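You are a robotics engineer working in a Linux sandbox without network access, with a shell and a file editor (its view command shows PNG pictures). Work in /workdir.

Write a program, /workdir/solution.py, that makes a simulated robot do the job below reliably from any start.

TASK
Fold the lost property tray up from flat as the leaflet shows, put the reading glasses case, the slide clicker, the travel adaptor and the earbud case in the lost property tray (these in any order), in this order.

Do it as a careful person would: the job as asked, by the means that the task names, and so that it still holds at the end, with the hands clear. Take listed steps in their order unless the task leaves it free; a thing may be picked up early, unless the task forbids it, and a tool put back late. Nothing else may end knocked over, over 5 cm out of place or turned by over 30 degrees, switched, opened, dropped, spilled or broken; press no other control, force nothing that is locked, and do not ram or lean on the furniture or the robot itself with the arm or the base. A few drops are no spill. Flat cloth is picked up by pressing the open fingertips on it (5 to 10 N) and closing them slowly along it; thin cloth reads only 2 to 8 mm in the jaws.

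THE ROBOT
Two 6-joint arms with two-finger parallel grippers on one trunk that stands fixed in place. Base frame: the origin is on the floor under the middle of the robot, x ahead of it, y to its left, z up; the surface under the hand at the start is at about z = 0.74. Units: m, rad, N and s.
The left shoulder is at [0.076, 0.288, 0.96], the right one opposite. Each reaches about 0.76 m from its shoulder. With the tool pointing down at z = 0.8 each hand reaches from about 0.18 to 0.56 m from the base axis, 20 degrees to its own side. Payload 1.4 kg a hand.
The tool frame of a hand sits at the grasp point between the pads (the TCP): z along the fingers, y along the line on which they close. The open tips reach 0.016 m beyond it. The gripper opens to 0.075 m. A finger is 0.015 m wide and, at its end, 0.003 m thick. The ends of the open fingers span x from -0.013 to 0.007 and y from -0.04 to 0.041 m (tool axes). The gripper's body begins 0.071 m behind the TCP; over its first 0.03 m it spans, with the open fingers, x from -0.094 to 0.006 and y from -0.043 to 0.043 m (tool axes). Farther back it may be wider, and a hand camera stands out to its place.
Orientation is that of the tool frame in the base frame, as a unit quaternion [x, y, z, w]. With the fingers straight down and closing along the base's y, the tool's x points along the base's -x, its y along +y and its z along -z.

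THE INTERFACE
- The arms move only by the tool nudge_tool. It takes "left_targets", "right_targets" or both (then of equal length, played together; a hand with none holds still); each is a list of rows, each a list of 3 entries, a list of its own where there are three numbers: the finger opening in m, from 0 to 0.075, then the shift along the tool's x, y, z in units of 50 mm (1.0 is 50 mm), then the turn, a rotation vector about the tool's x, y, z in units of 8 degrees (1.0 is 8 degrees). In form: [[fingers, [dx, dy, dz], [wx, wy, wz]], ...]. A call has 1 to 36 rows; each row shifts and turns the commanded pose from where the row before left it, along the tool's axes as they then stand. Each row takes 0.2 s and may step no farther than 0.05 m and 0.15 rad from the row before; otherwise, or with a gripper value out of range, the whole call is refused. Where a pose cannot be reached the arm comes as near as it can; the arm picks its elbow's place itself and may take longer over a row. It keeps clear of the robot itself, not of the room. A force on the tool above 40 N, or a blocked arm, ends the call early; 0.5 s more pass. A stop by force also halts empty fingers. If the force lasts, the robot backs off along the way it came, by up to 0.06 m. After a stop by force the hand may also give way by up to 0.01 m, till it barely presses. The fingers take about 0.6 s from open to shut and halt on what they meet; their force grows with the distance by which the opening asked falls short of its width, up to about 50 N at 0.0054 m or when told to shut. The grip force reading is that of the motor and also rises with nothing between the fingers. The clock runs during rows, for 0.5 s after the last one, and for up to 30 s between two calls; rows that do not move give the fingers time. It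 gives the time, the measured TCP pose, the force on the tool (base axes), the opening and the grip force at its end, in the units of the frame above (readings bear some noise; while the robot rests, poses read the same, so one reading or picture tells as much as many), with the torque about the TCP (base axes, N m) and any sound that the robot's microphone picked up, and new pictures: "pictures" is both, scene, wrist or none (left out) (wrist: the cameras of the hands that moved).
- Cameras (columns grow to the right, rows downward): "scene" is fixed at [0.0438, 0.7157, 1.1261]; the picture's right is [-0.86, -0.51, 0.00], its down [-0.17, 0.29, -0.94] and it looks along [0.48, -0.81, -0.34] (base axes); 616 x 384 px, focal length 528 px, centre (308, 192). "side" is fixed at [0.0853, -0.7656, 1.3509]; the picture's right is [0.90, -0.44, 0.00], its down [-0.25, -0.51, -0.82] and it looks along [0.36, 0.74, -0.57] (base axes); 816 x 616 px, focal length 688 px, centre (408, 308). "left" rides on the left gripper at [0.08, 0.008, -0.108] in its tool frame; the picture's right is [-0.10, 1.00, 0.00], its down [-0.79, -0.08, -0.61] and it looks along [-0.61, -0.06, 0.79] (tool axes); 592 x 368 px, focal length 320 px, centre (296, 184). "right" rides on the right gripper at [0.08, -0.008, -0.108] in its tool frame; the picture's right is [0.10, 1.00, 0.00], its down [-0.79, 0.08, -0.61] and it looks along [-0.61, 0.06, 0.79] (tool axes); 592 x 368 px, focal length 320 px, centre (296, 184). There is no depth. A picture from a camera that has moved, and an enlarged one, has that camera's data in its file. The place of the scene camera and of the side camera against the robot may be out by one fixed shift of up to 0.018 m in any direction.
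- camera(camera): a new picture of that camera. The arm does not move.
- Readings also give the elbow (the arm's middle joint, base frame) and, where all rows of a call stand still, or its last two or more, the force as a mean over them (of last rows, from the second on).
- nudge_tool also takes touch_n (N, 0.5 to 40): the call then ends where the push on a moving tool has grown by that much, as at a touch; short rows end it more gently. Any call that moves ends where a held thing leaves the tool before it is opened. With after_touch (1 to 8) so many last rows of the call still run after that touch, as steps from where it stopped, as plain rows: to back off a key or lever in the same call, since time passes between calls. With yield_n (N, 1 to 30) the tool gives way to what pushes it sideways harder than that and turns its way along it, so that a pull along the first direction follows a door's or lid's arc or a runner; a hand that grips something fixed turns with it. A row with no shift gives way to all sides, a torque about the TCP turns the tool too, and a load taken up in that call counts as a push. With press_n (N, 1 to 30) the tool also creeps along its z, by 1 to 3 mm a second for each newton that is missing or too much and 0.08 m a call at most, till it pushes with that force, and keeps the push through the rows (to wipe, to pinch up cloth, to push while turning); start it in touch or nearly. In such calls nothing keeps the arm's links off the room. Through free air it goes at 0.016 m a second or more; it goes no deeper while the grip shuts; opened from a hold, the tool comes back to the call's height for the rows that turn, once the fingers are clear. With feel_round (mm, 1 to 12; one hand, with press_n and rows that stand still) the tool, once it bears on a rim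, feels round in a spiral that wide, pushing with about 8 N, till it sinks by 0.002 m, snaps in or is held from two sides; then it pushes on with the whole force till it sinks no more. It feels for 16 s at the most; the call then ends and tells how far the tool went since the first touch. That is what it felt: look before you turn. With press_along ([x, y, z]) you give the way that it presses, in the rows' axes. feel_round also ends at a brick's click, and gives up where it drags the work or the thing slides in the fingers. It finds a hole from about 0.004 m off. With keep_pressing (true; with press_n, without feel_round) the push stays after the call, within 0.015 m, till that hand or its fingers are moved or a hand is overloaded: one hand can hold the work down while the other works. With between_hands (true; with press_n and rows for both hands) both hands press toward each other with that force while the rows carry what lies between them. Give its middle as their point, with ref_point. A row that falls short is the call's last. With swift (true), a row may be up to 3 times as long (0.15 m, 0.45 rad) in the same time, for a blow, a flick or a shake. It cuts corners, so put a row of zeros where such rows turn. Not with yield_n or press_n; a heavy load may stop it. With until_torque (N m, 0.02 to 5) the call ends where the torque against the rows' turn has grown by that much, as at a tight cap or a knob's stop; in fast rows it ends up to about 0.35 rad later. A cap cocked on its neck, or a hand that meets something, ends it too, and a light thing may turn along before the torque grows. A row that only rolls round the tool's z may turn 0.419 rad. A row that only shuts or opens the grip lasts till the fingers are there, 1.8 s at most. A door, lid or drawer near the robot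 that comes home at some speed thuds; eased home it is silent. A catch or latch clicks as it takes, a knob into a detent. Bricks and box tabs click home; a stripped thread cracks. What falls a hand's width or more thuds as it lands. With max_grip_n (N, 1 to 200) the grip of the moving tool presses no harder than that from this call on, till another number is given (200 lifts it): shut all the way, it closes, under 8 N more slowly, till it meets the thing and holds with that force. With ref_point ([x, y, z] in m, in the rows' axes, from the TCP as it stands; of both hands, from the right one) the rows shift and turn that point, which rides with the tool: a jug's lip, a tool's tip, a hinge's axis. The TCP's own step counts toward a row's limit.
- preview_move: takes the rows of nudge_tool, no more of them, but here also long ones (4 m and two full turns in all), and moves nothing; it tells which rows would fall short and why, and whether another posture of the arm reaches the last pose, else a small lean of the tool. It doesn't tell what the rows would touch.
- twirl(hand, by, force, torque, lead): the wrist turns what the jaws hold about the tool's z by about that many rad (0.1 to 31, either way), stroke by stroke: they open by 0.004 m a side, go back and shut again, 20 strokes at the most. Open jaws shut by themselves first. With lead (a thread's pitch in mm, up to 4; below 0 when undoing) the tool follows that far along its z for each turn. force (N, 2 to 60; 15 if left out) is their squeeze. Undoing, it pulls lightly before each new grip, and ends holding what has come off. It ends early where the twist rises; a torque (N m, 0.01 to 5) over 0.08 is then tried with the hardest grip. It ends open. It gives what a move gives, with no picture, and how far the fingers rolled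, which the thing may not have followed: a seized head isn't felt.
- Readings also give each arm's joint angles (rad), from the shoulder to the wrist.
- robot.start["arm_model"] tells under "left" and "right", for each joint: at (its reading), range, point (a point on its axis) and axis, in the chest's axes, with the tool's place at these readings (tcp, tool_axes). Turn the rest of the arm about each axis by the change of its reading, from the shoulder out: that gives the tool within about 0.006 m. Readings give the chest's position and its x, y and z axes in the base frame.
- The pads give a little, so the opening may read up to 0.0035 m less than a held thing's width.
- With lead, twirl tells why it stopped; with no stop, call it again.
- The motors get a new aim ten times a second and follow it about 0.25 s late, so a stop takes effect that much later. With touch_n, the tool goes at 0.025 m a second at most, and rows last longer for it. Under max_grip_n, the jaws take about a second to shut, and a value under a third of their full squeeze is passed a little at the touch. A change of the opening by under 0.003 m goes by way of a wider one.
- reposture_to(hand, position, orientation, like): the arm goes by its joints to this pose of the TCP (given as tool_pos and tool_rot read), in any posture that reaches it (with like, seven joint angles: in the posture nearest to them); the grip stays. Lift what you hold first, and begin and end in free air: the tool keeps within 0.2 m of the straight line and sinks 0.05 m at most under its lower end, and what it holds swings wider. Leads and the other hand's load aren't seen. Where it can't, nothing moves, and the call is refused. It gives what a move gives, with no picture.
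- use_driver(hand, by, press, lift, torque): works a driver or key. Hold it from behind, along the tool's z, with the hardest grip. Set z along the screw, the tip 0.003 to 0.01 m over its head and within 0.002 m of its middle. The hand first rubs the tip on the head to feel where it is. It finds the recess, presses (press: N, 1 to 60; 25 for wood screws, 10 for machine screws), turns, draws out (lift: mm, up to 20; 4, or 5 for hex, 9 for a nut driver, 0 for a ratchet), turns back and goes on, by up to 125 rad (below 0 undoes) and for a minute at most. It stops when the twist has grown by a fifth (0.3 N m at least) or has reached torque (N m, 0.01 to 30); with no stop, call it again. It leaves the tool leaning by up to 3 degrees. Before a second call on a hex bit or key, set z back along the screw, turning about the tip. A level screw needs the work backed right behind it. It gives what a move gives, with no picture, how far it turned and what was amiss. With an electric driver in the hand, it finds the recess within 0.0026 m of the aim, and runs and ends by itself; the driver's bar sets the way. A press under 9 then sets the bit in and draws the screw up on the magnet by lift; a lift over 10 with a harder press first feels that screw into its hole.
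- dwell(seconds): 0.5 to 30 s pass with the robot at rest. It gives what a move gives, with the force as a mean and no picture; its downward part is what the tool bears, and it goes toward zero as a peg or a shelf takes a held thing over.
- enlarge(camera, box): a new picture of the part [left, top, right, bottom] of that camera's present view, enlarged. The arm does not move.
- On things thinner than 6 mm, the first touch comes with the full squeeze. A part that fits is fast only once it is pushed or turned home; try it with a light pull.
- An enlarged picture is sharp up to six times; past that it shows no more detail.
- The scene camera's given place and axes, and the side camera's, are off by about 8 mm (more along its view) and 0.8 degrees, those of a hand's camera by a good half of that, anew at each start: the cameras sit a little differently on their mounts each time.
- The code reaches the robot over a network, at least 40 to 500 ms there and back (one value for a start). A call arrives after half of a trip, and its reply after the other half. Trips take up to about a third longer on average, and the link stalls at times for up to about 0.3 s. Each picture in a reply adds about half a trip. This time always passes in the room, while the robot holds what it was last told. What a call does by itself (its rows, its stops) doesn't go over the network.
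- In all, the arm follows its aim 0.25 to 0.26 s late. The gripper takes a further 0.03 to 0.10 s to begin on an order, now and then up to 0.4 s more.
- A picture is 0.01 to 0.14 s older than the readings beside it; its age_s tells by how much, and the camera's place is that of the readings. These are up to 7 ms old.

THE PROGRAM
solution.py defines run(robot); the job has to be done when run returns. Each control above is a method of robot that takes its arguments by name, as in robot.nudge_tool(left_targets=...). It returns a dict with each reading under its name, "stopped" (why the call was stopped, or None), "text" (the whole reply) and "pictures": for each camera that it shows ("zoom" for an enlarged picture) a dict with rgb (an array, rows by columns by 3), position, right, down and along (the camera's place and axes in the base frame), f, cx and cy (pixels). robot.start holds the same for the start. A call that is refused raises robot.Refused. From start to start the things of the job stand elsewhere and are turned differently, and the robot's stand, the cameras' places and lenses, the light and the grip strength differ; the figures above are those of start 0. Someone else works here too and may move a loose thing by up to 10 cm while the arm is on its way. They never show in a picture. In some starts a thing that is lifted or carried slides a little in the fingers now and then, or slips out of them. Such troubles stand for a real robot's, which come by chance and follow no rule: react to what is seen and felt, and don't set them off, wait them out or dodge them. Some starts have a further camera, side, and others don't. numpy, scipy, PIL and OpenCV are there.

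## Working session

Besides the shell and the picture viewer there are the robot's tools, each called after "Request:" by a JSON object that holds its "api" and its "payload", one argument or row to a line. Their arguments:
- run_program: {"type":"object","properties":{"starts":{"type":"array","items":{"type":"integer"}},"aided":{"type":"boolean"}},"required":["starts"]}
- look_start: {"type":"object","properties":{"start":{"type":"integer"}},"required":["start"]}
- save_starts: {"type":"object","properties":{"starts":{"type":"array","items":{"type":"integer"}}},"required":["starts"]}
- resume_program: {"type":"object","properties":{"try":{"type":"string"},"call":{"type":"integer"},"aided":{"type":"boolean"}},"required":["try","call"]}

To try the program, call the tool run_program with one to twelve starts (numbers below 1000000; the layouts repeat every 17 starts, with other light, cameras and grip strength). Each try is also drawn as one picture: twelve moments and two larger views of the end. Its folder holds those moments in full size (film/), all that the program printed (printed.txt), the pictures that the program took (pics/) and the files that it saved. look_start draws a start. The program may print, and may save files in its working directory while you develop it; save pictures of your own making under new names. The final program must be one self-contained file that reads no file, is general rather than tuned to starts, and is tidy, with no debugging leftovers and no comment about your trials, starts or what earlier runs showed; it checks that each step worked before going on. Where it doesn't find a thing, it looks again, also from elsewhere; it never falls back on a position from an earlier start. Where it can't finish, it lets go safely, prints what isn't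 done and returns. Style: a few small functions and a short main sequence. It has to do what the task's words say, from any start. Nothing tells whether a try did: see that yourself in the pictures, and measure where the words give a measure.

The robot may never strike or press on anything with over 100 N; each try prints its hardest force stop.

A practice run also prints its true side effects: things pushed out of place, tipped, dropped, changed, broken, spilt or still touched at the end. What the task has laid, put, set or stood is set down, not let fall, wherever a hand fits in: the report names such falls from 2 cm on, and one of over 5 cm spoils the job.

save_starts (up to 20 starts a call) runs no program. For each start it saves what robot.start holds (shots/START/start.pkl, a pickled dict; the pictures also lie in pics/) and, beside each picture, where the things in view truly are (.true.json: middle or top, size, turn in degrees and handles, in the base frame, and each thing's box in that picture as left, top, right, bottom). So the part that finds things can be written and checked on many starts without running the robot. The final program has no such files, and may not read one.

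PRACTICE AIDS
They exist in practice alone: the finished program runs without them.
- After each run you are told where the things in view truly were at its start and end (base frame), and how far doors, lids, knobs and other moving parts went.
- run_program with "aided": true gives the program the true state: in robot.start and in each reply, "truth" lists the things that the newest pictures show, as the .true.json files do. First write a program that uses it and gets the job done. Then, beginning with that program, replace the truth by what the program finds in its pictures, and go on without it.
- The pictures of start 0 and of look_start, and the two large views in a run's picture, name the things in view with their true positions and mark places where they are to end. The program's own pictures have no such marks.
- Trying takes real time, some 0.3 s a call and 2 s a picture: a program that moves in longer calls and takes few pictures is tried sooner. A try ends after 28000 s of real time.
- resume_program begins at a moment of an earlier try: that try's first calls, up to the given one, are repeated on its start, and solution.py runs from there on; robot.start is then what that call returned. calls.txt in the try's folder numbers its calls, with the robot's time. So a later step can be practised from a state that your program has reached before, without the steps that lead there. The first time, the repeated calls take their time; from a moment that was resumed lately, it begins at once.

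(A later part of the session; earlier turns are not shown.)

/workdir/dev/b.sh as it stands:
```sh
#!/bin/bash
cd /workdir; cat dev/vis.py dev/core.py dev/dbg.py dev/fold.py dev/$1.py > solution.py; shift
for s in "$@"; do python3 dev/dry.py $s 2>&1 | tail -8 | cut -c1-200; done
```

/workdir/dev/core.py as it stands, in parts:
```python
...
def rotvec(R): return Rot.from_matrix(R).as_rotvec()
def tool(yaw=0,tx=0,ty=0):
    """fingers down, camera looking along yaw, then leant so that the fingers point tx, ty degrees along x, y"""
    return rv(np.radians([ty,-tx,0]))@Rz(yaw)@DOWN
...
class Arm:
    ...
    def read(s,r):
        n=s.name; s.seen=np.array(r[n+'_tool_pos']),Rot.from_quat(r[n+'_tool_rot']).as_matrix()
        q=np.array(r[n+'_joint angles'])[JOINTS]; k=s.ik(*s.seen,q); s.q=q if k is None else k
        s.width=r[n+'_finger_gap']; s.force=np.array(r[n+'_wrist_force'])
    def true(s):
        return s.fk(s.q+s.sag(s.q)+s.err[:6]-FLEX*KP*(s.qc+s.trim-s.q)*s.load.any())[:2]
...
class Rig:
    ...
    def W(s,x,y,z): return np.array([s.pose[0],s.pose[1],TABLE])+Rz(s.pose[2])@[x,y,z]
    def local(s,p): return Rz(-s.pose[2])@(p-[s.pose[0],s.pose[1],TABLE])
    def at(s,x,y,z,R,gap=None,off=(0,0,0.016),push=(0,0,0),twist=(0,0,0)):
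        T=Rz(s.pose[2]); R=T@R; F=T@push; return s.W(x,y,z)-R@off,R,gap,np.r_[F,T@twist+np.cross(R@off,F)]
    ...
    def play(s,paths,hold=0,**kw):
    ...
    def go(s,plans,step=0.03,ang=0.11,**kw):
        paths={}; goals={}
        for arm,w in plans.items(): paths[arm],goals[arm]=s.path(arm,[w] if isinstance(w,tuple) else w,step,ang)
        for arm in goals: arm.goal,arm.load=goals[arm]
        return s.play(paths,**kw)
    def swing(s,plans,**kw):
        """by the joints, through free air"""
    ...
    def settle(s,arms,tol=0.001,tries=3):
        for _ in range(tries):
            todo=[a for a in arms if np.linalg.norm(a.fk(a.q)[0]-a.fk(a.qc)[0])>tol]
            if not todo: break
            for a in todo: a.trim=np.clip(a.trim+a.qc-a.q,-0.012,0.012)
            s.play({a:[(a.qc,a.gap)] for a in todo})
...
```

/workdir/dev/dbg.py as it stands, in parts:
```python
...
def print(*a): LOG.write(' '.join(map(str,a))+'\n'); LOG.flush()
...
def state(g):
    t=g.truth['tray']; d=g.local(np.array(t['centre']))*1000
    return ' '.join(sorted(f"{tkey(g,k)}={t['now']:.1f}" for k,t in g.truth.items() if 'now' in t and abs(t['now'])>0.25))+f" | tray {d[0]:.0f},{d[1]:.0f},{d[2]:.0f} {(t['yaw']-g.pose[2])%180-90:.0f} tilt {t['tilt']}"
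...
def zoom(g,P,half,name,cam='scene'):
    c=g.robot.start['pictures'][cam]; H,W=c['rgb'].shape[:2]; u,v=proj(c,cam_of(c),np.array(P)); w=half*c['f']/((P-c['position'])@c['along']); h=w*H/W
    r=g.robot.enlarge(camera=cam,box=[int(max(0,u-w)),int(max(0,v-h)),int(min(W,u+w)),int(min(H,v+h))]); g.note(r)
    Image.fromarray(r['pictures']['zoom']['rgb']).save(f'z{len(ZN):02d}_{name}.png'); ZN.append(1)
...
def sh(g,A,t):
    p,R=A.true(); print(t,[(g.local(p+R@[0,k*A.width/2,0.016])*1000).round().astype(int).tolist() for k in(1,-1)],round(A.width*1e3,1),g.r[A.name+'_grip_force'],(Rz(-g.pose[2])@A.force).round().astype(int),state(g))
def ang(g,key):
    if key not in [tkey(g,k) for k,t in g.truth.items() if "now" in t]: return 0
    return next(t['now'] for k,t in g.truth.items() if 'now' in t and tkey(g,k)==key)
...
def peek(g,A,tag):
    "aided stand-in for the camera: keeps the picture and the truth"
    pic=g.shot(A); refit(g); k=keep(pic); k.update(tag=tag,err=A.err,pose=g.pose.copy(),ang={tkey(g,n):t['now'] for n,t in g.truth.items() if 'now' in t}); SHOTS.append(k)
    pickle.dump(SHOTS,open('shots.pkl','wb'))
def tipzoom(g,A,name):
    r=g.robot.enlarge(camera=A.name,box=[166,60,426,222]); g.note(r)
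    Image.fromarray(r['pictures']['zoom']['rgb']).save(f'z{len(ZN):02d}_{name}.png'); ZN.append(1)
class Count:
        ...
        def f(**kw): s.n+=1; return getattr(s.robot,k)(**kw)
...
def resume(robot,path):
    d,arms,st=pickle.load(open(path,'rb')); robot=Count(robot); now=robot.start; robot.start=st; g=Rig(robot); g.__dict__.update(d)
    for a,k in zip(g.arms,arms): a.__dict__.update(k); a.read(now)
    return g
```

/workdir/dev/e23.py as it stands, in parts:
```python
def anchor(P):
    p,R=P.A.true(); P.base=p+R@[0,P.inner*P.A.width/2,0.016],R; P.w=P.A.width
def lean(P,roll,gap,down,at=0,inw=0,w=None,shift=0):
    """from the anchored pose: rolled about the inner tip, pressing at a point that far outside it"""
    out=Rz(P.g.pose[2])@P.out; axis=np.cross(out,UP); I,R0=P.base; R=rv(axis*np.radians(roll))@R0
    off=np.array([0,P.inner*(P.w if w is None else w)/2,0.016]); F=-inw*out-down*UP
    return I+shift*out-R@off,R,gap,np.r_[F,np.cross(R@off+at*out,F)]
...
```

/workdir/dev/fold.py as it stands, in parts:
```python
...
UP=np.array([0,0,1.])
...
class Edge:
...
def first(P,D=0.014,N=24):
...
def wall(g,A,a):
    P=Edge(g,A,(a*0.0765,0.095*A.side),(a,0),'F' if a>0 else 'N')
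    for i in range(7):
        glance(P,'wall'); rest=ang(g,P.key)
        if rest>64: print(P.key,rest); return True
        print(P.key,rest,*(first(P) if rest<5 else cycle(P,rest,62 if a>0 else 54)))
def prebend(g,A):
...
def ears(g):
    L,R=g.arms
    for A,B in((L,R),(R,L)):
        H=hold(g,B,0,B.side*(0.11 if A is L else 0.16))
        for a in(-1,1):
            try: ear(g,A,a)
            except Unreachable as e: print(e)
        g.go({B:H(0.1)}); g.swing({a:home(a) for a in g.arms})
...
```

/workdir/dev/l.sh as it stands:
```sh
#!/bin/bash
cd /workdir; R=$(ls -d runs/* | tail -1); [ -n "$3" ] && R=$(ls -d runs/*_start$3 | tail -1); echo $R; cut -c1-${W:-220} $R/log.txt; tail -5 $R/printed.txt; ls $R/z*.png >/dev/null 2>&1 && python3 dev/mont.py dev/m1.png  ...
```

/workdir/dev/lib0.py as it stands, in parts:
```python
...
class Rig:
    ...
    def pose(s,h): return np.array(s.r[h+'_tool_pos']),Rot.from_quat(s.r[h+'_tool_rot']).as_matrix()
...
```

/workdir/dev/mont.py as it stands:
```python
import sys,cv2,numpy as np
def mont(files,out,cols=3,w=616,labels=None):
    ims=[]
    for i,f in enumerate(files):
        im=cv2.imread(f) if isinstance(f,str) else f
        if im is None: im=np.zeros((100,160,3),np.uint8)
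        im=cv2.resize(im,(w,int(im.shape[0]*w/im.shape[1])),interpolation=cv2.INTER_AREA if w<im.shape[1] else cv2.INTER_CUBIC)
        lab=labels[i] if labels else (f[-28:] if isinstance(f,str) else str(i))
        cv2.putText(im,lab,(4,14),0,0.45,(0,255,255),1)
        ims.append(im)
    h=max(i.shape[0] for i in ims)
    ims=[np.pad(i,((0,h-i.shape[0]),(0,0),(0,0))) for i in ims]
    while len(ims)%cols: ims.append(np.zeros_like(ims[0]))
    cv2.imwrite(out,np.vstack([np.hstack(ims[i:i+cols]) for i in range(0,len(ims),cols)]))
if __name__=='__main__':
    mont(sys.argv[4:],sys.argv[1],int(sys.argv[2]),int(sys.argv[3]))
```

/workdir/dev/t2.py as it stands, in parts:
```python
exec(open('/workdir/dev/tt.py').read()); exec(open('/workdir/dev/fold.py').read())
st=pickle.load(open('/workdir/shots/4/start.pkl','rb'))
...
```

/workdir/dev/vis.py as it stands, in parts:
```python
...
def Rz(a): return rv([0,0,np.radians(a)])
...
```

Request:
{"api": "resume_program", "payload": {
  "try": "028_start4",
  "call": 13,
  "aided": true
}}

```text
start 4: the program ran to its end; ended at 230 s after 130 calls; force stops 0; side effects: none; picture: runs/031_start4/film.png
truly, at the start (base frame, m): lost property tray middle [0.401, -0.001, 0.741], turned 97.0 degrees; reading glasses case middle [0.439, 0.33, 0.756], turned -54.0 degrees; lost property tray inside top [0.397, -0.002, 0.743], turned 97.0 degrees; slide clicker middle [0.426, -0.485, 0.75], turned 120.0 degrees; travel adaptor middle [0.309, -0.352, 0.759], turned -102.0 degrees; earbud case middle [0.292, 0.314, 0.752], turned 23.0 degrees; lost property tray right back ear middle [0.282, 0.14, 0.741], turned to 0.0 degrees (shut 90.0, open 0.0); lost property tray right outer wall middle [0.384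, 0.148, 0.741], turned to 0.0 degrees (shut 90.0, open 0.0); lost property tray right wall top middle [0.38, 0.177, 0.741], turned to 0.0 degrees (shut 90.0, open 0.0); lost property tray right inner wall middle [0.377, 0.207, 0.741], turned to 0.0 degrees (shut 90.0, open 0.0); lost property tray back wall middle [0.299, -0.013, 0.741], turned to 0.0 degrees (shut 90.0, open 0.0); lost property tray right front ear middle [0.485, 0.164, 0.741], turned to 0.0 degrees (shut 90.0, open 0.0); lost property tray left back ear middle [0.318, -0.166, 0.741], turned to 0.0 degrees (shut 90.0, open 0.0); lost property tray front wall middle [0.504, 0.011, 0.741], turned to 0.0 degrees (shut 90.0, open 0.0); lost property tray left wall top middle [0.422, -0.18, 0.741], turned to 0.0 degrees (shut 90.0, open 0.0); lost property tray left outer wall middle [0.419, -0.15, 0.741], turned to 0.0 degrees (shut 90.0, open 0.0)
truly, at the end (base frame, m): lost property tray middle [0.403, -0.01, 0.742], turned 97.0 degrees; reading glasses case middle [0.439, 0.33, 0.756], turned -54.0 degrees; lost property tray inside top [0.399, -0.01, 0.743], turned 97.0 degrees; slide clicker middle [0.426, -0.485, 0.75], turned 120.0 degrees; travel adaptor middle [0.309, -0.352, 0.759], turned -102.0 degrees; earbud case middle [0.292, 0.314, 0.752], turned 23.0 degrees; lost property tray right front ear middle [0.469, 0.153, 0.765], turned to -6.6 degrees (shut 90.0, open 0.0); lost property tray front wall middle [0.484, 0.0, 0.768], turned to 77.7 degrees (shut 90.0, open 0.0); lost property tray right outer wall middle [0.385, 0.139, 0.742], turned to 0.8 degrees (shut 90.0, open 0.0); lost property tray right wall top middle [0.381, 0.169, 0.742], turned to 0.5 degrees (shut 90.0, open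 0.0); lost property tray right inner wall middle [0.378, 0.197, 0.747], turned to 9.0 degrees (shut 90.0, open 0.0); lost property tray right back ear middle [0.283, 0.131, 0.742], turned to 1.3 degrees (shut 90.0, open 0.0); lost property tray back wall middle [0.3, -0.022, 0.742], turned to 0.3 degrees (shut 90.0, open 0.0); lost property tray left back ear middle [0.32, -0.175, 0.742], turned to 0.2 degrees (shut 90.0, open 0.0); lost property tray left front ear middle [0.506, -0.153, 0.765], turned to -6.6 degrees (shut 90.0, open 0.0); lost property tray left inner wall middle [0.428, -0.217, 0.746], turned to 8.7 degrees (shut 90.0, open 0.0)
truly, parts that move: lost property tray right back ear turns from 90 (shut) to 0 (open) degrees: 0 at the start, 0 to 1.5 on the way, 1.3 at the end; lost property tray right outer wall turns from 90 (shut) to 0 (open) degrees: 0 at the start, -0.2 to 1.7 on the way, 0.8 at the end; lost property tray right wall top turns from 90 (shut) to 0 (open) degrees: 0 at the start, 0 to 13.3 on the way, 0.5 at the end; lost property tray right inner wall turns from 90 (shut) to 0 (open) degrees: 0 at the start, -0.1 to 30.2 on the way, 9 at the end; lost property tray back wall turns from 90 (shut) to 0 (open) degrees: 0 at the start, 0 to 0.3 on the way, 0.3 at the end; lost property tray right front ear turns from 90 (shut) to 0 (open) degrees: 0 at the start, -21.1 to 0.1 on the way, -6.6 at the end; lost property tray left back ear turns from 90 (shut) to 0 (open) degrees: 0 at the start, 0 to 0.4 on the way, 0.2 at the end; lost property tray front wall turns from 90 (shut) to 0 (open) degrees: 0 at the start, 0 to 144.2 on the way, 77.7 at the end
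```

```bash
cd /workdir; dev/l.sh 1 800
```

```text
runs/031_start4
iL 0.0 -0°/63mm/12N/(2,0,17) -0°/64mm/12N/(1,-0,28) 3/63/10 6/62/9 13/59/11 30/56/7
iL iL=8.9 tL=1.4 | tray 8,0,2 0 tilt 0
iR -0.0 0°/64mm/10N/(-0,0,16) -0°/64mm/10N/(-0,1,28) 3/64/8 5/64/7 13/61/9 30/58/6
iR iL=8.9 iR=8.7 tL=1.3 tR=1.8 | tray 8,0,2 0 tilt 0
F 0.0 0°/58mm/12N/(2,-2,16) 0°/58mm/10N/(-2,-0,28) 6/58/9 10/58/8 4/45/0
F 4.2 4°/52mm/10N/(9,-5,16)
F 4.4 4°/53mm/9N/(1,-3,15) 5°/50mm/12N/(-1,-2,28) 9/50/11
F 5.0 5°/62mm/16N/(0,0,25) 23°/61mm/10N/(8,-3,26) 33°/50mm/7N/(0,3,26) 45°/49mm/17N/(5,-4,26)
F 17.2 17°/61mm/13N/(-2,3,26) 37°/59mm/10N/(5,-3,26) 47°/48mm/17N/(4,-3,27) 60°/47mm/15N/(3,-2,26)
F 23.9 24°/63mm/16N/(0,-1,26) 45°/59mm/10N/(3,-0,25) 61°/50mm/5N/(1,2,25) 68°/45mm/14N/(2,-2,24)
F 31.8 32°/62mm/10N/(1,-1,26) 68°/47mm/6N/(4,-5,27) 111°/20mm/1N/(-1,-2,26) 128°/2mm/19N/(1,-7,22) 131°/2mm/60N/(-8,3,23) top 62 144°/4mm/60N/(-6,1,30)
```

```bash
cd /workdir; sed -i 's/for i in range(7):\n        glance/X/' dev/fold.py; python3 - <<'EOF'
s=open('/workdir/dev/fold.py').read()
s=s.replace("for i in range(7):","for i in range(12):").replace("first(P) if rest<5 else","first(P) if rest<3.5 else")
open('/workdir/dev/fold.py','w').write(s)
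EOF
dev/b.sh e23
```

```text
(no output)
```

Request:
{"api": "resume_program", "payload": {
  "try": "028_start4",
  "call": 13,
  "aided": true
}}

```text
start 4: the program ran to its end; ended at 436 s after 281 calls; force stops 1, the hardest at 40 N; side effects: none; picture: runs/032_start4/film.png
truly, at the start (base frame, m): lost property tray middle [0.401, -0.001, 0.741], turned 97.0 degrees; reading glasses case middle [0.439, 0.33, 0.756], turned -54.0 degrees; lost property tray inside top [0.397, -0.002, 0.743], turned 97.0 degrees; slide clicker middle [0.426, -0.485, 0.75], turned 120.0 degrees; travel adaptor middle [0.309, -0.352, 0.759], turned -102.0 degrees; earbud case middle [0.292, 0.314, 0.752], turned 23.0 degrees; lost property tray right back ear middle [0.282, 0.14, 0.741], turned to 0.0 degrees (shut 90.0, open 0.0); lost property tray right outer wall middle [0.384, 0.148, 0.741], turned to 0.0 degrees (shut 90.0, open 0.0); lost property tray right wall top middle [0.38, 0.177, 0.741], turned to 0.0 degrees (shut 90.0, open 0.0); lost property tray right inner wall middle [0.377, 0.207, 0.741], turned to 0.0 degrees (shut 90.0, open 0.0); lost property tray back wall middle [0.299, -0.013, 0.741], turned to 0.0 degrees (shut 90.0, open 0.0); lost property tray right front ear middle [0.485, 0.164, 0.741], turned to 0.0 degrees (shut 90.0, open 0.0); lost property tray left back ear middle [0.318, -0.166, 0.741], turned to 0.0 degrees (shut 90.0, open 0.0); lost property tray front wall middle [0.504, 0.011, 0.741], turned to 0.0 degrees (shut 90.0, open 0.0); lost property tray left wall top middle [0.422, -0.18, 0.741], turned to 0.0 degrees (shut 90.0, open 0.0); lost property tray left outer wall middle [0.419, -0.15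, 0.741], turned to 0.0 degrees (shut 90.0, open 0.0)
truly, at the end (base frame, m): lost property tray middle [0.363, -0.014, 0.741], turned 97.0 degrees; reading glasses case middle [0.439, 0.33, 0.756], turned -54.0 degrees; lost property tray inside top [0.359, -0.015, 0.743], turned 97.0 degrees; slide clicker middle [0.426, -0.485, 0.75], turned 120.0 degrees; travel adaptor middle [0.309, -0.352, 0.759], turned -102.0 degrees; earbud case middle [0.292, 0.314, 0.752], turned 23.0 degrees; lost property tray right back ear middle [0.243, 0.126, 0.742], turned to 0.8 degrees (shut 90.0, open 0.0); lost property tray back wall middle [0.26, -0.027, 0.742], turned to 0.1 degrees (shut 90.0, open 0.0); lost property tray right outer wall middle [0.344, 0.135, 0.742], turned to 0.3 degrees (shut 90.0, open 0.0); lost property tray right wall top middle [0.34, 0.164, 0.742], turned to 0.4 degrees (shut 90.0, open 0.0); lost property tray right inner wall middle [0.337, 0.193, 0.746], turned to 9.3 degrees (shut 90.0, open 0.0); lost property tray right front ear middle [0.429, 0.149, 0.765], turned to -5.0 degrees (shut 90.0, open 0.0); lost property tray front wall middle [0.445, -0.004, 0.767], turned to 75.1 degrees (shut 90.0, open 0.0); lost property tray left back ear middle [0.281, -0.18, 0.742], turned to 0.3 degrees (shut 90.0, open 0.0); lost property tray left inner wall middle [0.389, -0.221, 0.747], turned to 11.3 degrees (shut 90.0, open 0.0); lost property tray left wall top middle [0.385, -0.193, 0.742], turned to 0.5 degrees (shut 90.0, open 0.0)
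truly, parts that move: lost property tray right back ear turns from 90 (shut) to 0 (open) degrees: 0 at the start, 0 to 1.4 on the way, 0.8 at the end; lost property tray right outer wall turns from 90 (shut) to 0 (open) degrees: 0 at the start, -0.2 to 1.6 on the way, 0.3 at the end; lost property tray right wall top turns from 90 (shut) to 0 (open) degrees: 0 at the start, 0 to 13.2 on the way, 0.4 at the end; lost property tray right inner wall turns from 90 (shut) to 0 (open) degrees: 0 at the start, -0.1 to 31.2 on the way, 9.3 at the end; lost property tray back wall turns from 90 (shut) to 0 (open) degrees: 0 at the start, 0 to 12.3 on the way, 0.1 at the end; lost property tray right front ear turns from 90 (shut) to 0 (open) degrees: 0 at the start, -18.4 to 0.1 on the way, -5 at the end; lost property tray left back ear turns from 90 (shut) to 0 (open) degrees: 0 at the start, 0 to 0.3 on the way, 0.3 at the end; lost property tray front wall turns from 90 (shut) to 0 (open) degrees: 0 at the start, 0 to 143.2 on the way, 75.1 at the end
```

```bash
cd /workdir; dev/l.sh 1 800
```

```text
runs/032_start4
iL 0.0 -0°/64mm/11N/(-0,0,16) -0°/64mm/10N/(-2,-0,26) 3/64/10 6/64/9 13/61/10 31/55/6
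iL iL=9.2 tL=0.9 | tray 8,0,2 0 tilt 0
iR 0.0 -0°/64mm/11N/(1,-1,17) -0°/64mm/10N/(1,1,28) 2/64/10 5/64/8 13/62/10 32/54/7
iR iL=9.2 iR=11.2 tL=0.9 tR=0.9 | tray 8,0,2 0 tilt 0
F 0.0 0°/59mm/13N/(-1,1,16) 0°/58mm/12N/(2,-2,28) 5/58/12 10/58/10 5/46/0
F 5.0 5°/61mm/11N/(3,-2,24) 23°/60mm/13N/(8,-4,26) 35°/51mm/6N/(6,-5,25) 46°/49mm/17N/(4,-2,25)
F 17.6 18°/61mm/11N/(0,0,24) 37°/58mm/11N/(4,-1,23) 50°/48mm/14N/(6,-5,22) 62°/47mm/12N/(4,-2,24)
F 28.4 29°/62mm/14N/(1,-1,25) 51°/56mm/10N/(3,-2,26) 67°/46mm/7N/(1,0,24) 76°/41mm/13N/(4,-1,25)
STOP stopped in row 2 (left hand): the force on the tool passed its limit at 40 N (the readings are from after the stop); the commanded pose is now the measured one []
F 36.6 44°/58mm/8N/(-3,2,26) 85°/34mm/3N/(3,-5,27) 121°/16mm/8N/(2,3,27) 114°/6mm/3N/(2,-1,0) top 62 143°/4mm/53N/(-6,0,30)
F 75.9
N 1.1 0°/49mm/2N/(3,-5,13)
N 0.1 0°/62mm/9N/(-1,0,14) 0°/62mm/10N/(-0,-1,25) 0/46/0
N 0.1 1°/53mm/7N/(-3,4,14) 0°/47mm/2N/(1,-1,24) 0/46/0
N 0.1 0°/63mm/10N/(2,-0,15) 0°/63mm/10N/(2,0,25) 0/48/0
N 0.1 0°/60mm/11N/(1,1,17) 0°/60mm/11N/(1,1,26) 0/48/0
N 0.1 0°/60mm/8N/(1,-1,12) 0°/47mm/5N/(1,2,24) 0/46/0
STOP stopped in row 4 (left hand): the arm was blocked (hand on something outside); the commanded pose is now the measured one []
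N 0.1 0°/56mm/9N/(-1,3,16) 0°/56mm/10N/(2,-0,26) 0/46/0
N 0.2 0°/70mm/10N/(-2,1,16) 0°/70mm/10N/(-0,0,26) 7/70/9 12/69/8 0/46/0
N 0.0 0°/66mm/14N/(-2,1,16) 0°/66mm/14N/(-1,1,26) 7/66/12 11/66/11 0/45/0
N 0.1 0°/66mm/10N/(-0,0,16) 1°/66mm/11N/(-1,3,28) 7/65/10 12/65/8 0/45/0
N 0.1 0°/68mm/11N/(-0,1,15) 0°/68mm/11N/(-0,-1,26) 7/68/9 12/68/8 0/55/0 0/46/0
N 0.1 0°/69mm/12N/(-2,2,15) 0°/69mm/12N/(1,1,27) 7/68/11 12/68/9 0/53/0 0/45/0
```

```bash
cd /workdir; python3 - <<'EOF'
s=open('/workdir/dev/e23.py').read().split('def first')[0]
open('/workdir/dev/fold.py','a').write(s)
EOF
cat > dev/e24.py <<'EOF'
def trial(P,S,G,top,N=26,dw=5):
    g,A=P.g,P.A; D=G-0.053
    O=lambda c,z,roll,down=0,inw=0:g.at(*(P.hinge+(0.053+c)*P.out+z*UP),tool(P.yaw,*roll*P.out[:2]),G,(0,-P.inner*G/2,0.016),-inw*P.out-down*UP)
    g.go({A:[O(0.008,0.05,-8),O(0.008,0.008,-8)]},hold=1,max_grip_n=200); g.settle([A])
    g.go({A:O(0.008,0,-8,4)}); sh(g,A,' down')
    g.go({A:O(-0.004,0,-8,4,3)},step=0.004); sh(g,A,' drag')
    p,R=A.true(); o=g.local(p+R@[0,-P.inner*G/2,0.016]); c=(o-P.hinge)@P.out-0.053
    g.go({A:O(c,o[2],-2.4,8)}); 
    p,R=A.true(); P.base=p+R@[0,P.inner*G/2,0.016],R; P.w=G
    g.go({A:lean(P,0,G,16,0.02)}); anchor(P); sh(g,A,' land')
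    g.go({A:lean(P,0,G,N,0.018)}); anchor(P)
    g.go({A:lean(P,0,0.046,N,0.015)},hold=3,max_grip_n=S); anchor(P); sh(g,A,' shut'); L=[]
    ok=g.go({A:[lean(P,r,0.046,N,-0.005,2) for r in np.linspace(0,top,2+top//7)[1:]]},ang=0.13); t0=g.r['time_s']
    for i in range(dw):
        L.append(f"{g.r['time_s']-t0:.1f}s {ang(g,P.key):.1f}/{A.width*1e3:.1f}/{g.r[A.name+'_grip_force']:.0f}")
        if A.width<0.05: break
        g.play({A:[(A.qc,A.gap)]})
    print(P.key,S,G,*L)
    anchor(P); g.go({A:lean(P,-top*0.3,0.075,N-10,w=0.07)},ang=0.13,hold=1); anchor(P)
    g.go({A:lean(P,0,0.075,4)}); g.go({A:P(D,0.06,0,0.075)})
def run(robot):
    g=resume(robot,'/workdir/runs/028_start4/cal.pkl'); L,R=g.arms; A=L
    for S,G,top in((10,0.068,9),(16,0.068,9),(14,0.068,38)):
      for a in(1,-1):
        P=Edge(g,A,(a*0.0765,0.095*A.side),(a,0),'F' if a>0 else 'N')
        g.swing({A:P(0.04,0.11,10,0.075)},hold=2,pictures='both'); peek(g,A,'wall'); trial(P,S,G,top,dw=6 if top<20 else 1)
    print(state(g))
EOF
dev/b.sh e24
```

```text
(no output)
```

Request:
{"api": "resume_program", "payload": {
  "try": "028_start4",
  "call": 13,
  "aided": true
}}

```text
start 4: the program ran to its end; ended at 162 s after 112 calls; force stops 0; side effects: none; picture: runs/033_start4/film.png
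truly, at the start (base frame, m): lost property tray middle [0.401, -0.001, 0.741], turned 97.0 degrees; reading glasses case middle [0.439, 0.33, 0.756], turned -54.0 degrees; lost property tray inside top [0.397, -0.002, 0.743], turned 97.0 degrees; slide clicker middle [0.426, -0.485, 0.75], turned 120.0 degrees; travel adaptor middle [0.309, -0.352, 0.759], turned -102.0 degrees; earbud case middle [0.292, 0.314, 0.752], turned 23.0 degrees; lost property tray right back ear middle [0.282, 0.14, 0.741], turned to 0.0 degrees (shut 90.0, open 0.0); lost property tray right outer wall middle [0.384, 0.148, 0.741], turned to 0.0 degrees (shut 90.0, open 0.0); lost property tray right wall top middle [0.38, 0.177, 0.741], turned to 0.0 degrees (shut 90.0, open 0.0); lost property tray right inner wall middle [0.377, 0.207, 0.741], turned to 0.0 degrees (shut 90.0, open 0.0); lost property tray back wall middle [0.299, -0.013, 0.741], turned to 0.0 degrees (shut 90.0, open 0.0); lost property tray right front ear middle [0.485, 0.164, 0.741], turned to 0.0 degrees (shut 90.0, open 0.0); lost property tray left back ear middle [0.318, -0.166, 0.741], turned to 0.0 degrees (shut 90.0, open 0.0); lost property tray front wall middle [0.504, 0.011, 0.741], turned to 0.0 degrees (shut 90.0, open 0.0); lost property tray left wall top middle [0.422, -0.18, 0.741], turned to 0.0 degrees (shut 90.0, open 0.0); lost property tray left outer wall middle [0.419, -0.15, 0.741], turned to 0.0 degrees (shut 90.0, open 0.0)
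truly, at the end (base frame, m): lost property tray middle [0.41, -0.001, 0.741], turned 95.0 degrees; reading glasses case middle [0.439, 0.33, 0.756], turned -54.0 degrees; lost property tray inside top [0.406, -0.001, 0.743], turned 95.0 degrees; slide clicker middle [0.426, -0.485, 0.75], turned 120.0 degrees; travel adaptor middle [0.309, -0.352, 0.759], turned -102.0 degrees; earbud case middle [0.292, 0.314, 0.752], turned 23.0 degrees; lost property tray right back ear middle [0.295, 0.144, 0.743], turned to 0.0 degrees (shut 90.0, open 0.0); lost property tray back wall middle [0.307, -0.01, 0.743], turned to 3.1 degrees (shut 90.0, open 0.0); lost property tray right outer wall middle [0.397, 0.148, 0.742], turned to 0.2 degrees (shut 90.0, open 0.0); lost property tray right wall top middle [0.395, 0.178, 0.742], turned to -0.0 degrees (shut 90.0, open 0.0); lost property tray right inner wall middle [0.392, 0.208, 0.742], turned to -0.0 degrees (shut 90.0, open 0.0); lost property tray right front ear middle [0.498, 0.161, 0.745], turned to 0.3 degrees (shut 90.0, open 0.0); lost property tray front wall middle [0.513, 0.008, 0.745], turned to 7.3 degrees (shut 90.0, open 0.0); lost property tray left back ear middle [0.322, -0.163, 0.743], turned to 0.1 degrees (shut 90.0, open 0.0); lost property tray left outer wall middle [0.423, -0.15, 0.742], turned to 0.1 degrees (shut 90.0, open 0.0); lost property tray left inner wall middle [0.428, -0.209, 0.742], turned to -0.0 degrees (shut 90.0, open 0.0)
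truly, parts that move: lost property tray right back ear turns from 90 (shut) to 0 (open) degrees: 0 at the start, 0 to 0 on the way, 0 at the end; lost property tray right outer wall turns from 90 (shut) to 0 (open) degrees: 0 at the start, 0 to 0.2 on the way, 0.2 at the end; lost property tray right wall top turns from 90 (shut) to 0 (open) degrees: 0 at the start, 0 to 0 on the way, -0 at the end; lost property tray right inner wall turns from 90 (shut) to 0 (open) degrees: 0 at the start, 0 to 0 on the way, -0 at the end; lost property tray back wall turns from 90 (shut) to 0 (open) degrees: 0 at the start, -0.1 to 9.9 on the way, 3.1 at the end; lost property tray right front ear turns from 90 (shut) to 0 (open) degrees: 0 at the start, 0 to 0.3 on the way, 0.3 at the end; lost property tray left back ear turns from 90 (shut) to 0 (open) degrees: 0 at the start, 0 to 0.1 on the way, 0.1 at the end; lost property tray front wall turns from 90 (shut) to 0 (open) degrees: 0 at the start, -0.2 to 9.4 on the way, 7.3 at the end
```

```bash
cd /workdir; dev/l.sh 1 800
```

```text
runs/033_start4
 down [[133, 97, -1], [66, 97, 10]] 67.9 0.0 [-11   7   5]  | tray 8,0,1 0 tilt 0
 drag [[132, 94, 1], [64, 94, 10]] 68.3 1.6 [12 -5  4]  | tray 8,0,1 0 tilt 0
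 land [[132, 97, 1], [64, 96, 5]] 67.7 0.1 [-7  4 16]  | tray 8,0,1 0 tilt 0
 shut [[131, 96, 3], [72, 96, 5]] 58.4 12.1 [-1  0 26]  | tray 11,0,2 -1 tilt 0
F 10 0.068 0.0s 8.8/57.9/10 0.8s 8.8/57.9/9 1.6s 8.8/57.9/10 2.4s 8.8/57.9/10 3.2s 8.8/57.9/10 4.1s 8.8/57.9/10
 down [[-71, 96, 14], [-138, 95, 4]] 67.6 0.2 [ 0  2 10]  | tray 8,1,1 0 tilt 0
 drag [[-69, 98, 13], [-136, 98, 5]] 67.7 1.0 [-6  2  7]  | tray 8,1,1 0 tilt 0
 land [[-68, 94, 9], [-135, 94, 5]] 67.7 0.0 [ 2  2 15]  | tray 8,1,2 0 tilt 0
 shut [[-67, 94, 9], [-134, 95, 5]] 66.9 12.5 [ 2  1 26]  | tray 8,1,1 0 tilt 0
N 10 0.068 0.0s 9.9/65.7/10 0.8s 9.9/65.7/10 1.6s 9.9/65.7/10 2.4s 9.9/65.7/9 3.2s 9.9/65.7/10 4.0s 9.9/65.7/10
 down [[136, 97, 0], [69, 97, 10]] 67.9 0.0 [12 -8  4] eFL=0.3 | tray 8,1,2 0 tilt 0
 drag [[131, 95, 1], [63, 95, 10]] 68.2 1.4 [14 -7  4] eFL=0.3 | tray 8,1,2 0 tilt 0
 land [[129, 97, 2], [62, 97, 5]] 67.5 0.0 [ 1  0 17] eFL=0.3 | tray 8,1,2 0 tilt 0
 shut [[129, 97, 4], [67, 96, 5]] 61.7 11.8 [-1  0 26] eFL=0.3 | tray 10,1,2 0 tilt 0
F 16 0.068 0.0s 9.3/61.2/10 0.8s 9.3/61.2/9 1.8s 9.4/61.4/18 2.6s 9.4/61.4/17 3.4s 9.4/61.3/18 4.2s 9.4/61.3/17
 down [[-70, 96, 14], [-138, 96, 4]] 68.1 0.0 [ 1 -1  8] eFL=0.3 | tray 8,1,1 0 tilt 0
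 drag [[-71, 98, 12], [-139, 98, 4]] 68.4 2.9 [-8  0  6] eFL=0.3 | tray 8,1,1 0 tilt 0
 land [[-70, 94, 8], [-138, 94, 4]] 67.7 0.0 [ 5 -4 16] eFL=0.3 | tray 8,1,1 0 tilt 0
 shut [[-72, 96, 8], [-136, 96, 4]] 63.3 14.5 [ 2 -1 26] eFL=0.3 | tray 6,1,2 0 tilt 0
N 16 0.068 0.0s 8.5/63.2/12 0.8s 8.5/63.2/13 1.6s 8.5/63.2/13 2.4s 8.5/63.2/13 3.3s 8.5/63.2/12 4.1s 8.5/63.2/12
 down [[134, 98, -1], [66, 98, 10]] 68.0 0.0 [-6  2  6] eFL=0.3 | tray 8,1,2 0 tilt 0
 drag [[131, 96, 0], [63, 96, 9]] 68.3 1.4 [ 9 -2  4] eFL=0.3 | tray 8,1,2 0 tilt 0
 land [[129, 98, 1], [62, 98, 5]] 67.5 0.1 [-7  4 18] eFL=0.3 | tray 8,1,2 0 tilt 0
 shut [[129, 98, 3], [70, 98, 5]] 58.4 9.2 [-3  0 27] eFL=0.3 | tray 10,0,2 0 tilt 0
F 14 0.068 0.0s 7.3/48.2/0
 down [[-72, 94, 14], [-139, 94, 4]] 68.0 0.0 [-2  3  8] F=7.3 eFL=0.3 | tray 8,1,1 0 tilt 0
 drag [[-62, 97, 14], [-129, 97, 5]] 68.2 0.4 [-4  3  6] F=7.3 eFL=0.3 | tray 12,0,2 -1 tilt 0
 land [[-59, 95, 8], [-127, 95, 4]] 67.9 0.0 [ 2 -4 14] F=7.3 eFL=0.3 | tray 12,0,1 -1 tilt 0
 shut [[-60, 94, 8], [-127, 94, 4]] 66.7 12.5 [ 0  0 25] F=7.3 eFL=0.3 | tray 12,0,1 -1 tilt 0
N 14 0.068 0.0s 3.1/47.5/0
F=7.3 N=3.1 eFL=0.3 | tray 12,-1,1 -1 tilt 0
```

```bash
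cd /workdir; python3 - <<'EOF'
s=open('/workdir/dev/e24.py').read()
a=s.index("    ok=g.go("); b=s.index("    print(P.key,S,G")
s=s[:a]+'''    for r in(5,9,12,15,18,21,24,27,30,34,38):
        g.go({A:lean(P,r,0.046,N,-0.005,2)},max_grip_n=S+r/100); p,R=A.true(); q=g.local(p+R@[0,P.inner*A.width/2,0.016]); f=Rz(-g.pose[2])@A.force
        L.append(f"\\n  {r} rho {np.degrees(rotvec(R@P.base[1].T)).round(1)} th {ang(g,P.key):.1f} w {A.width*1e3:.1f} G {g.r[A.name+'_grip_force']:.0f} I {(q*1e3).round()} f {f.round()} {state(g).split('|')[1]}")
        if r in(9,15,21): zoom(g,g.W(*(P.hinge+0.04*P.out+0.01*UP)),0.05,'c','side' if P.key=='N' else 'scene')
        if A.width<0.05: break
'''+s[b:]
s=s.replace("((10,0.068,9),(16,0.068,9),(14,0.068,38))","((16,0.066,38),)").replace("; sh(g,A,' down')","").replace("; sh(g,A,' drag')","").replace("; sh(g,A,' land')","").replace("O(-0.004,0,-8,4,3)","O(-0.006,0,-8,3,6)").replace("for a in(1,-1)","for a in(-1,1)")
open('/workdir/dev/e25.py','w').write(s)
EOF
dev/b.sh e25
```

```text
(no output)
```

Request:
{"api": "resume_program", "payload": {
  "try": "028_start4",
  "call": 13,
  "aided": true
}}

```text
start 4: the program crashed; ended at 49 s after 13 calls; force stops 0; side effects: none; picture: runs/034_start4/film.png
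truly, at the start (base frame, m): lost property tray middle [0.401, -0.001, 0.741], turned 97.0 degrees; reading glasses case middle [0.439, 0.33, 0.756], turned -54.0 degrees; lost property tray inside top [0.397, -0.002, 0.743], turned 97.0 degrees; slide clicker middle [0.426, -0.485, 0.75], turned 120.0 degrees; travel adaptor middle [0.309, -0.352, 0.759], turned -102.0 degrees; earbud case middle [0.292, 0.314, 0.752], turned 23.0 degrees; lost property tray right back ear middle [0.282, 0.14, 0.741], turned to 0.0 degrees (shut 90.0, open 0.0); lost property tray right outer wall middle [0.384, 0.148, 0.741], turned to 0.0 degrees (shut 90.0, open 0.0); lost property tray right wall top middle [0.38, 0.177, 0.741], turned to 0.0 degrees (shut 90.0, open 0.0); lost property tray right inner wall middle [0.377, 0.207, 0.741], turned to 0.0 degrees (shut 90.0, open 0.0); lost property tray back wall middle [0.299, -0.013, 0.741], turned to 0.0 degrees (shut 90.0, open 0.0); lost property tray right front ear middle [0.485, 0.164, 0.741], turned to 0.0 degrees (shut 90.0, open 0.0); lost property tray left back ear middle [0.318, -0.166, 0.741], turned to 0.0 degrees (shut 90.0, open 0.0); lost property tray front wall middle [0.504, 0.011, 0.741], turned to 0.0 degrees (shut 90.0, open 0.0); lost property tray left wall top middle [0.422, -0.18, 0.741], turned to 0.0 degrees (shut 90.0, open 0.0); lost property tray left outer wall middle [0.419, -0.15, 0.741], turned to 0.0 degrees (shut 90.0, open 0.0)
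truly, at the end (base frame, m): lost property tray middle [0.433, -0.01, 0.741], turned 91.0 degrees; reading glasses case middle [0.439, 0.33, 0.756], turned -54.0 degrees; lost property tray inside top [0.429, -0.01, 0.743], turned 91.0 degrees; slide clicker middle [0.426, -0.485, 0.75], turned 120.0 degrees; travel adaptor middle [0.309, -0.352, 0.759], turned -102.0 degrees; earbud case middle [0.292, 0.314, 0.752], turned 23.0 degrees; lost property tray right outer wall middle [0.43, 0.14, 0.742], turned to 0.1 degrees (shut 90.0, open 0.0); lost property tray right wall top middle [0.43, 0.17, 0.742], turned to 0.0 degrees (shut 90.0, open 0.0); lost property tray right front ear middle [0.532, 0.146, 0.742], turned to 0.1 degrees (shut 90.0, open 0.0); lost property tray right inner wall middle [0.429, 0.199, 0.742], turned to 0.0 degrees (shut 90.0, open 0.0); lost property tray front wall middle [0.537, -0.008, 0.741], turned to -0.0 degrees (shut 90.0, open 0.0); lost property tray right back ear middle [0.329, 0.142, 0.742], turned to 1.1 degrees (shut 90.0, open 0.0); lost property tray back wall middle [0.33, -0.012, 0.742], turned to 0.1 degrees (shut 90.0, open 0.0); lost property tray left back ear middle [0.335, -0.166, 0.742], turned to 0.1 degrees (shut 90.0, open 0.0); lost property tray left inner wall middle [0.438, -0.219, 0.742], turned to 0.0 degrees (shut 90.0, open 0.0); lost property tray left outer wall middle [0.436, -0.16, 0.742], turned to 0.0 degrees (shut 90.0, open 0.0)
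truly, parts that move: lost property tray right back ear turns from 90 (shut) to 0 (open) degrees: 0 at the start, 0 to 1.1 on the way, 1.1 at the end; lost property tray right outer wall turns from 90 (shut) to 0 (open) degrees: 0 at the start, 0 to 0.1 on the way, 0.1 at the end; lost property tray right wall top turns from 90 (shut) to 0 (open) degrees: 0 at the start, 0 to 0 on the way, 0 at the end; lost property tray right inner wall turns from 90 (shut) to 0 (open) degrees: 0 at the start, 0 to 0 on the way, 0 at the end; lost property tray back wall turns from 90 (shut) to 0 (open) degrees: 0 at the start, -0.3 to 0.1 on the way, 0.1 at the end; lost property tray right front ear turns from 90 (shut) to 0 (open) degrees: 0 at the start, 0 to 0.1 on the way, 0.1 at the end; lost property tray left back ear turns from 90 (shut) to 0 (open) degrees: 0 at the start, 0 to 0.1 on the way, 0.1 at the end; lost property tray front wall turns from 90 (shut) to 0 (open) degrees: 0 at the start, 0 to 0 on the way, -0 at the end
Traceback (most recent call last):
  File "solution.py", line 507, in run
    g.swing({A:P(0.04,0.11,10,0.075)},hold=2,pictures='both'); peek(g,A,'wall'); trial(P,S,G,top,dw=6 if top<20 else 1)
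                                                                                 ~~~~~^^^^^^^^^^^^^^^^^^^^^^^^^^^^^^^^^
  File "solution.py", line 485, in trial
    g.go({A:[O(0.008,0.05,-8),O(0.008,0.008,-8)]},hold=1,max_grip_n=200); g.settle([A])
    ~~~~^^^^^^^^^^^^^^^^^^^^^^^^^^^^^^^^^^^^^^^^^^^^^^^^^^^^^^^^^^^^^^^^
  File "solution.py", line 205, in go
    for arm,w in plans.items(): paths[arm],goals[arm]=s.path(arm,[w] if isinstance(w,tuple) else w,step,ang)
                                                      ~~~~~~^^^^^^^^^^^^^^^^^^^^^^^^^^^^^^^^^^^^^^^^^^^^^^^^
  File "solution.py", line 180, in path
    if q is None: raise Unreachable(f'{arm.name} hand cannot reach {between(a,b,i/n)[0].round(3)}')
                  ^^^^^^^^^^^^^^^^^^^^^^^^^^^^^^^^^^^^^^^^^^^^^^^^^^^^^^^^^^^^^^^^^^^^^^^^^^^^^^^^^
<run_path>.Unreachable: left hand cannot reach [0.511 0.089 0.826]
```

```bash
cd /workdir; dev/l.sh 3 520
```

```text
runs/034_start4
 shut [[-34, 85, 7], [-91, 85, 6]] 56.4 10.8 [ 3 -3 25] eNL=1.1 | tray 39,-12,2 -6 tilt 0
N 16 0.066 
  5 rho [-0.   3.  -0.2] th 0.1 w 47.7 G 0 I [-34.  84.   8.] f [-2. -1. 27.]  tray 39,-12,2 -6 tilt 0
                                                      ~~~~~~^^^^^^^^^^^^^^^^^^^^^^^^^^^^^^^^^^^^^^^^^^^^^^^^
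  File "solution.py", line 180, in path
    if q is None: raise Unreachable(f'{arm.name} hand cannot reach {between(a,b,i/n)[0].round(3)}')
                  ^^^^^^^^^^^^^^^^^^^^^^^^^^^^^^^^^^^^^^^^^^^^^^^^^^^^^^^^^^^^^^^^^^^^^^^^^^^^^^^^^
<run_path>.Unreachable: left hand cannot reach [0.511 0.089 0.826]
```

View /workdir/dev/m1.png

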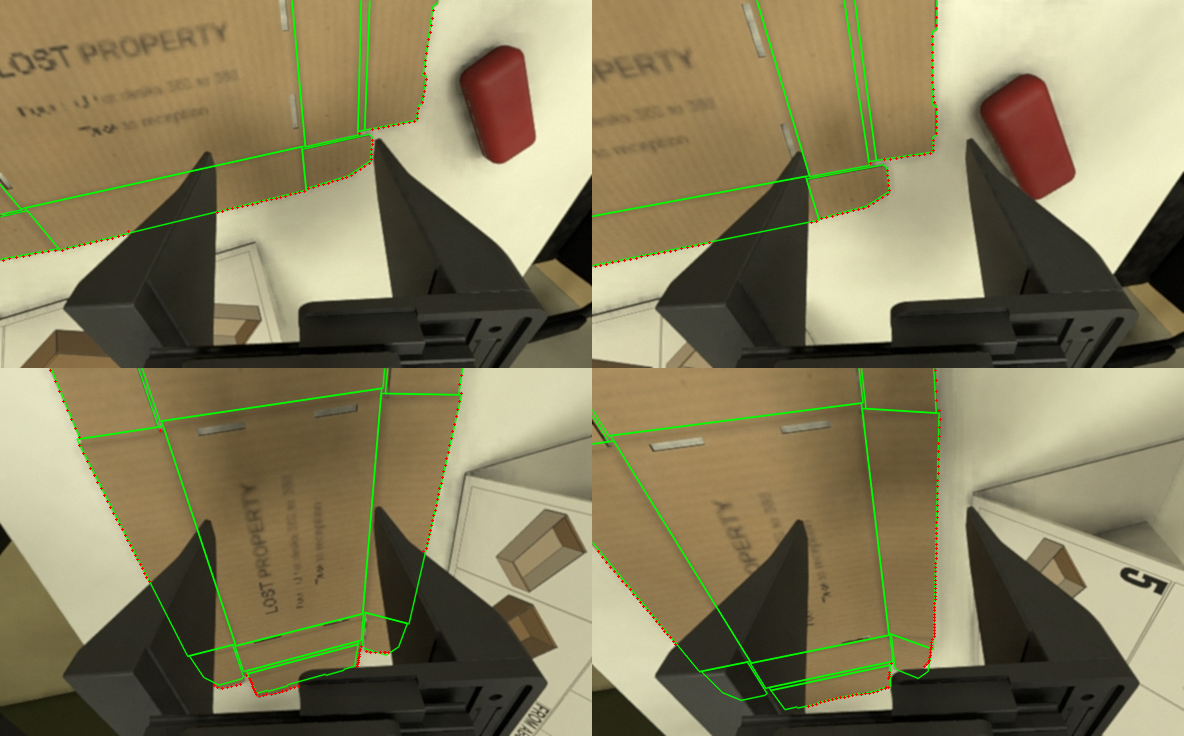

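```bash
cd /workdir; sed -i 's#ls $R/z\*.png#rm -f dev/m1.png; ls $R/z*.png#' dev/l.sh; cat > dev/e25.py <<'EOF'
def trial(P,S,D=0.014,N=26):
    g,A=P.g,P.A
    def Z(): zoom(g,g.W(*(P.hinge+0.03*P.out+0.012*UP)),0.055,'c','side' if P.key=='N' else 'scene')
    g.go({A:[P(D,0.05,-2.4,0.075),P(D,0.011,-2.4,0.075)]},hold=1,max_grip_n=S); g.settle([A])
    g.go({A:P(D,0.003,-2.4,0.075,down=14,M=-0.5)}); anchor(P)
    g.go({A:lean(P,0,0.075,18,0.04)}); anchor(P); sh(g,A,'land')
    g.go({A:lean(P,0,0.046,N,0.025,w=0.068,shift=0.002)},hold=5); anchor(P); sh(g,A,'shut'); Z(); tipzoom(g,A,'t')
    for r in(5,9,12,15,18,21,24,27,30,34,38):
        g.go({A:lean(P,r,0.046,N,-0.005,2)}); p,R=A.true(); q=g.local(p+R@[0,P.inner*A.width/2,0.016]); f=Rz(-g.pose[2])@A.force
        print(f"  {r} rho {np.degrees(rotvec(R@P.base[1].T)).round(1)} th {ang(g,P.key):.1f} w {A.width*1e3:.1f} G {g.r[A.name+'_grip_force']:.0f} I {(q*1e3).round()} f {f.round()} {state(g).split('|')[1][:16]}")
        if r in(9,18): Z(); tipzoom(g,A,'t')
        if A.width<0.05: break
    anchor(P); g.go({A:lean(P,-r*0.3,0.075,N-10,w=0.07)},ang=0.13,hold=1); anchor(P)
    g.go({A:lean(P,0,0.075,4)}); g.go({A:P(D,0.06,0,0.075)})
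def run(robot):
    g=resume(robot,'/workdir/runs/028_start4/cal.pkl'); L,R=g.arms; A=L
    for a in(-1,1):
        P=Edge(g,A,(a*0.0765,0.095*A.side),(a,0),'F' if a>0 else 'N')
        g.swing({A:P(0.04,0.11,10,0.075)},hold=2,pictures='both'); peek(g,A,'wall'); trial(P,15)
    print(state(g))
EOF
dev/b.sh e25
```

```text
(no output)
```

Request:
{"api": "resume_program", "payload": {
  "try": "028_start4",
  "call": 13,
  "aided": true
}}

```text
start 4: the program ran to its end; ended at 74 s after 43 calls; force stops 0; side effects: none; picture: runs/035_start4/film.png
truly, at the start (base frame, m): lost property tray middle [0.401, -0.001, 0.741], turned 97.0 degrees; reading glasses case middle [0.439, 0.33, 0.756], turned -54.0 degrees; lost property tray inside top [0.397, -0.002, 0.743], turned 97.0 degrees; slide clicker middle [0.426, -0.485, 0.75], turned 120.0 degrees; travel adaptor middle [0.309, -0.352, 0.759], turned -102.0 degrees; earbud case middle [0.292, 0.314, 0.752], turned 23.0 degrees; lost property tray right back ear middle [0.282, 0.14, 0.741], turned to 0.0 degrees (shut 90.0, open 0.0); lost property tray right outer wall middle [0.384, 0.148, 0.741], turned to 0.0 degrees (shut 90.0, open 0.0); lost property tray right wall top middle [0.38, 0.177, 0.741], turned to 0.0 degrees (shut 90.0, open 0.0); lost property tray right inner wall middle [0.377, 0.207, 0.741], turned to 0.0 degrees (shut 90.0, open 0.0); lost property tray back wall middle [0.299, -0.013, 0.741], turned to 0.0 degrees (shut 90.0, open 0.0); lost property tray right front ear middle [0.485, 0.164, 0.741], turned to 0.0 degrees (shut 90.0, open 0.0); lost property tray left back ear middle [0.318, -0.166, 0.741], turned to 0.0 degrees (shut 90.0, open 0.0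); lost property tray front wall middle [0.504, 0.011, 0.741], turned to 0.0 degrees (shut 90.0, open 0.0); lost property tray left wall top middle [0.422, -0.18, 0.741], turned to 0.0 degrees (shut 90.0, open 0.0); lost property tray left outer wall middle [0.419, -0.15, 0.741], turned to 0.0 degrees (shut 90.0, open 0.0)
truly, at the end (base frame, m): lost property tray middle [0.399, -0.002, 0.741], turned 97.0 degrees; reading glasses case middle [0.439, 0.33, 0.756], turned -54.0 degrees; lost property tray inside top [0.395, -0.003, 0.743], turned 97.0 degrees; slide clicker middle [0.426, -0.485, 0.75], turned 120.0 degrees; travel adaptor middle [0.309, -0.352, 0.759], turned -102.0 degrees; earbud case middle [0.292, 0.314, 0.752], turned 23.0 degrees; lost property tray right front ear middle [0.481, 0.163, 0.746], turned to 0.1 degrees (shut 90.0, open 0.0); lost property tray front wall middle [0.501, 0.01, 0.746], turned to 9.9 degrees (shut 90.0, open 0.0); lost property tray right outer wall middle [0.381, 0.147, 0.742], turned to 0.5 degrees (shut 90.0, open 0.0); lost property tray right wall top middle [0.377, 0.176, 0.742], turned to -0.0 degrees (shut 90.0, open 0.0); lost property tray right inner wall middle [0.373, 0.205, 0.742], turned to -0.0 degrees (shut 90.0, open 0.0); lost property tray right back ear middle [0.279, 0.138, 0.742], turned to 0.0 degrees (shut 90.0, open 0.0); lost property tray back wall middle [0.297, -0.015, 0.742], turned to 0.1 degrees (shut 90.0, open 0.0); lost property tray left front ear middle [0.519, -0.143, 0.746], turned to 0.1 degrees (shut 90.0, open 0.0); lost property tray left back ear middle [0.317, -0.168, 0.742], turned to 0.1 degrees (shut 90.0, open 0.0); lost property tray left outer wall middle [0.418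, -0.151, 0.742], turned to 0.2 degrees (shut 90.0, open 0.0)
truly, parts that move: lost property tray right back ear turns from 90 (shut) to 0 (open) degrees: 0 at the start, 0 to 0 on the way, 0 at the end; lost property tray right outer wall turns from 90 (shut) to 0 (open) degrees: 0 at the start, 0 to 0.5 on the way, 0.5 at the end; lost property tray right wall top turns from 90 (shut) to 0 (open) degrees: 0 at the start, 0 to 0 on the way, -0 at the end; lost property tray right inner wall turns from 90 (shut) to 0 (open) degrees: 0 at the start, 0 to 0 on the way, -0 at the end; lost property tray back wall turns from 90 (shut) to 0 (open) degrees: 0 at the start, 0 to 14.6 on the way, 0.1 at the end; lost property tray right front ear turns from 90 (shut) to 0 (open) degrees: 0 at the start, 0 to 0.1 on the way, 0.1 at the end; lost property tray left back ear turns from 90 (shut) to 0 (open) degrees: 0 at the start, 0 to 0.1 on the way, 0.1 at the end; lost property tray front wall turns from 90 (shut) to 0 (open) degrees: 0 at the start, 0 to 30.4 on the way, 9.9 at the end
```

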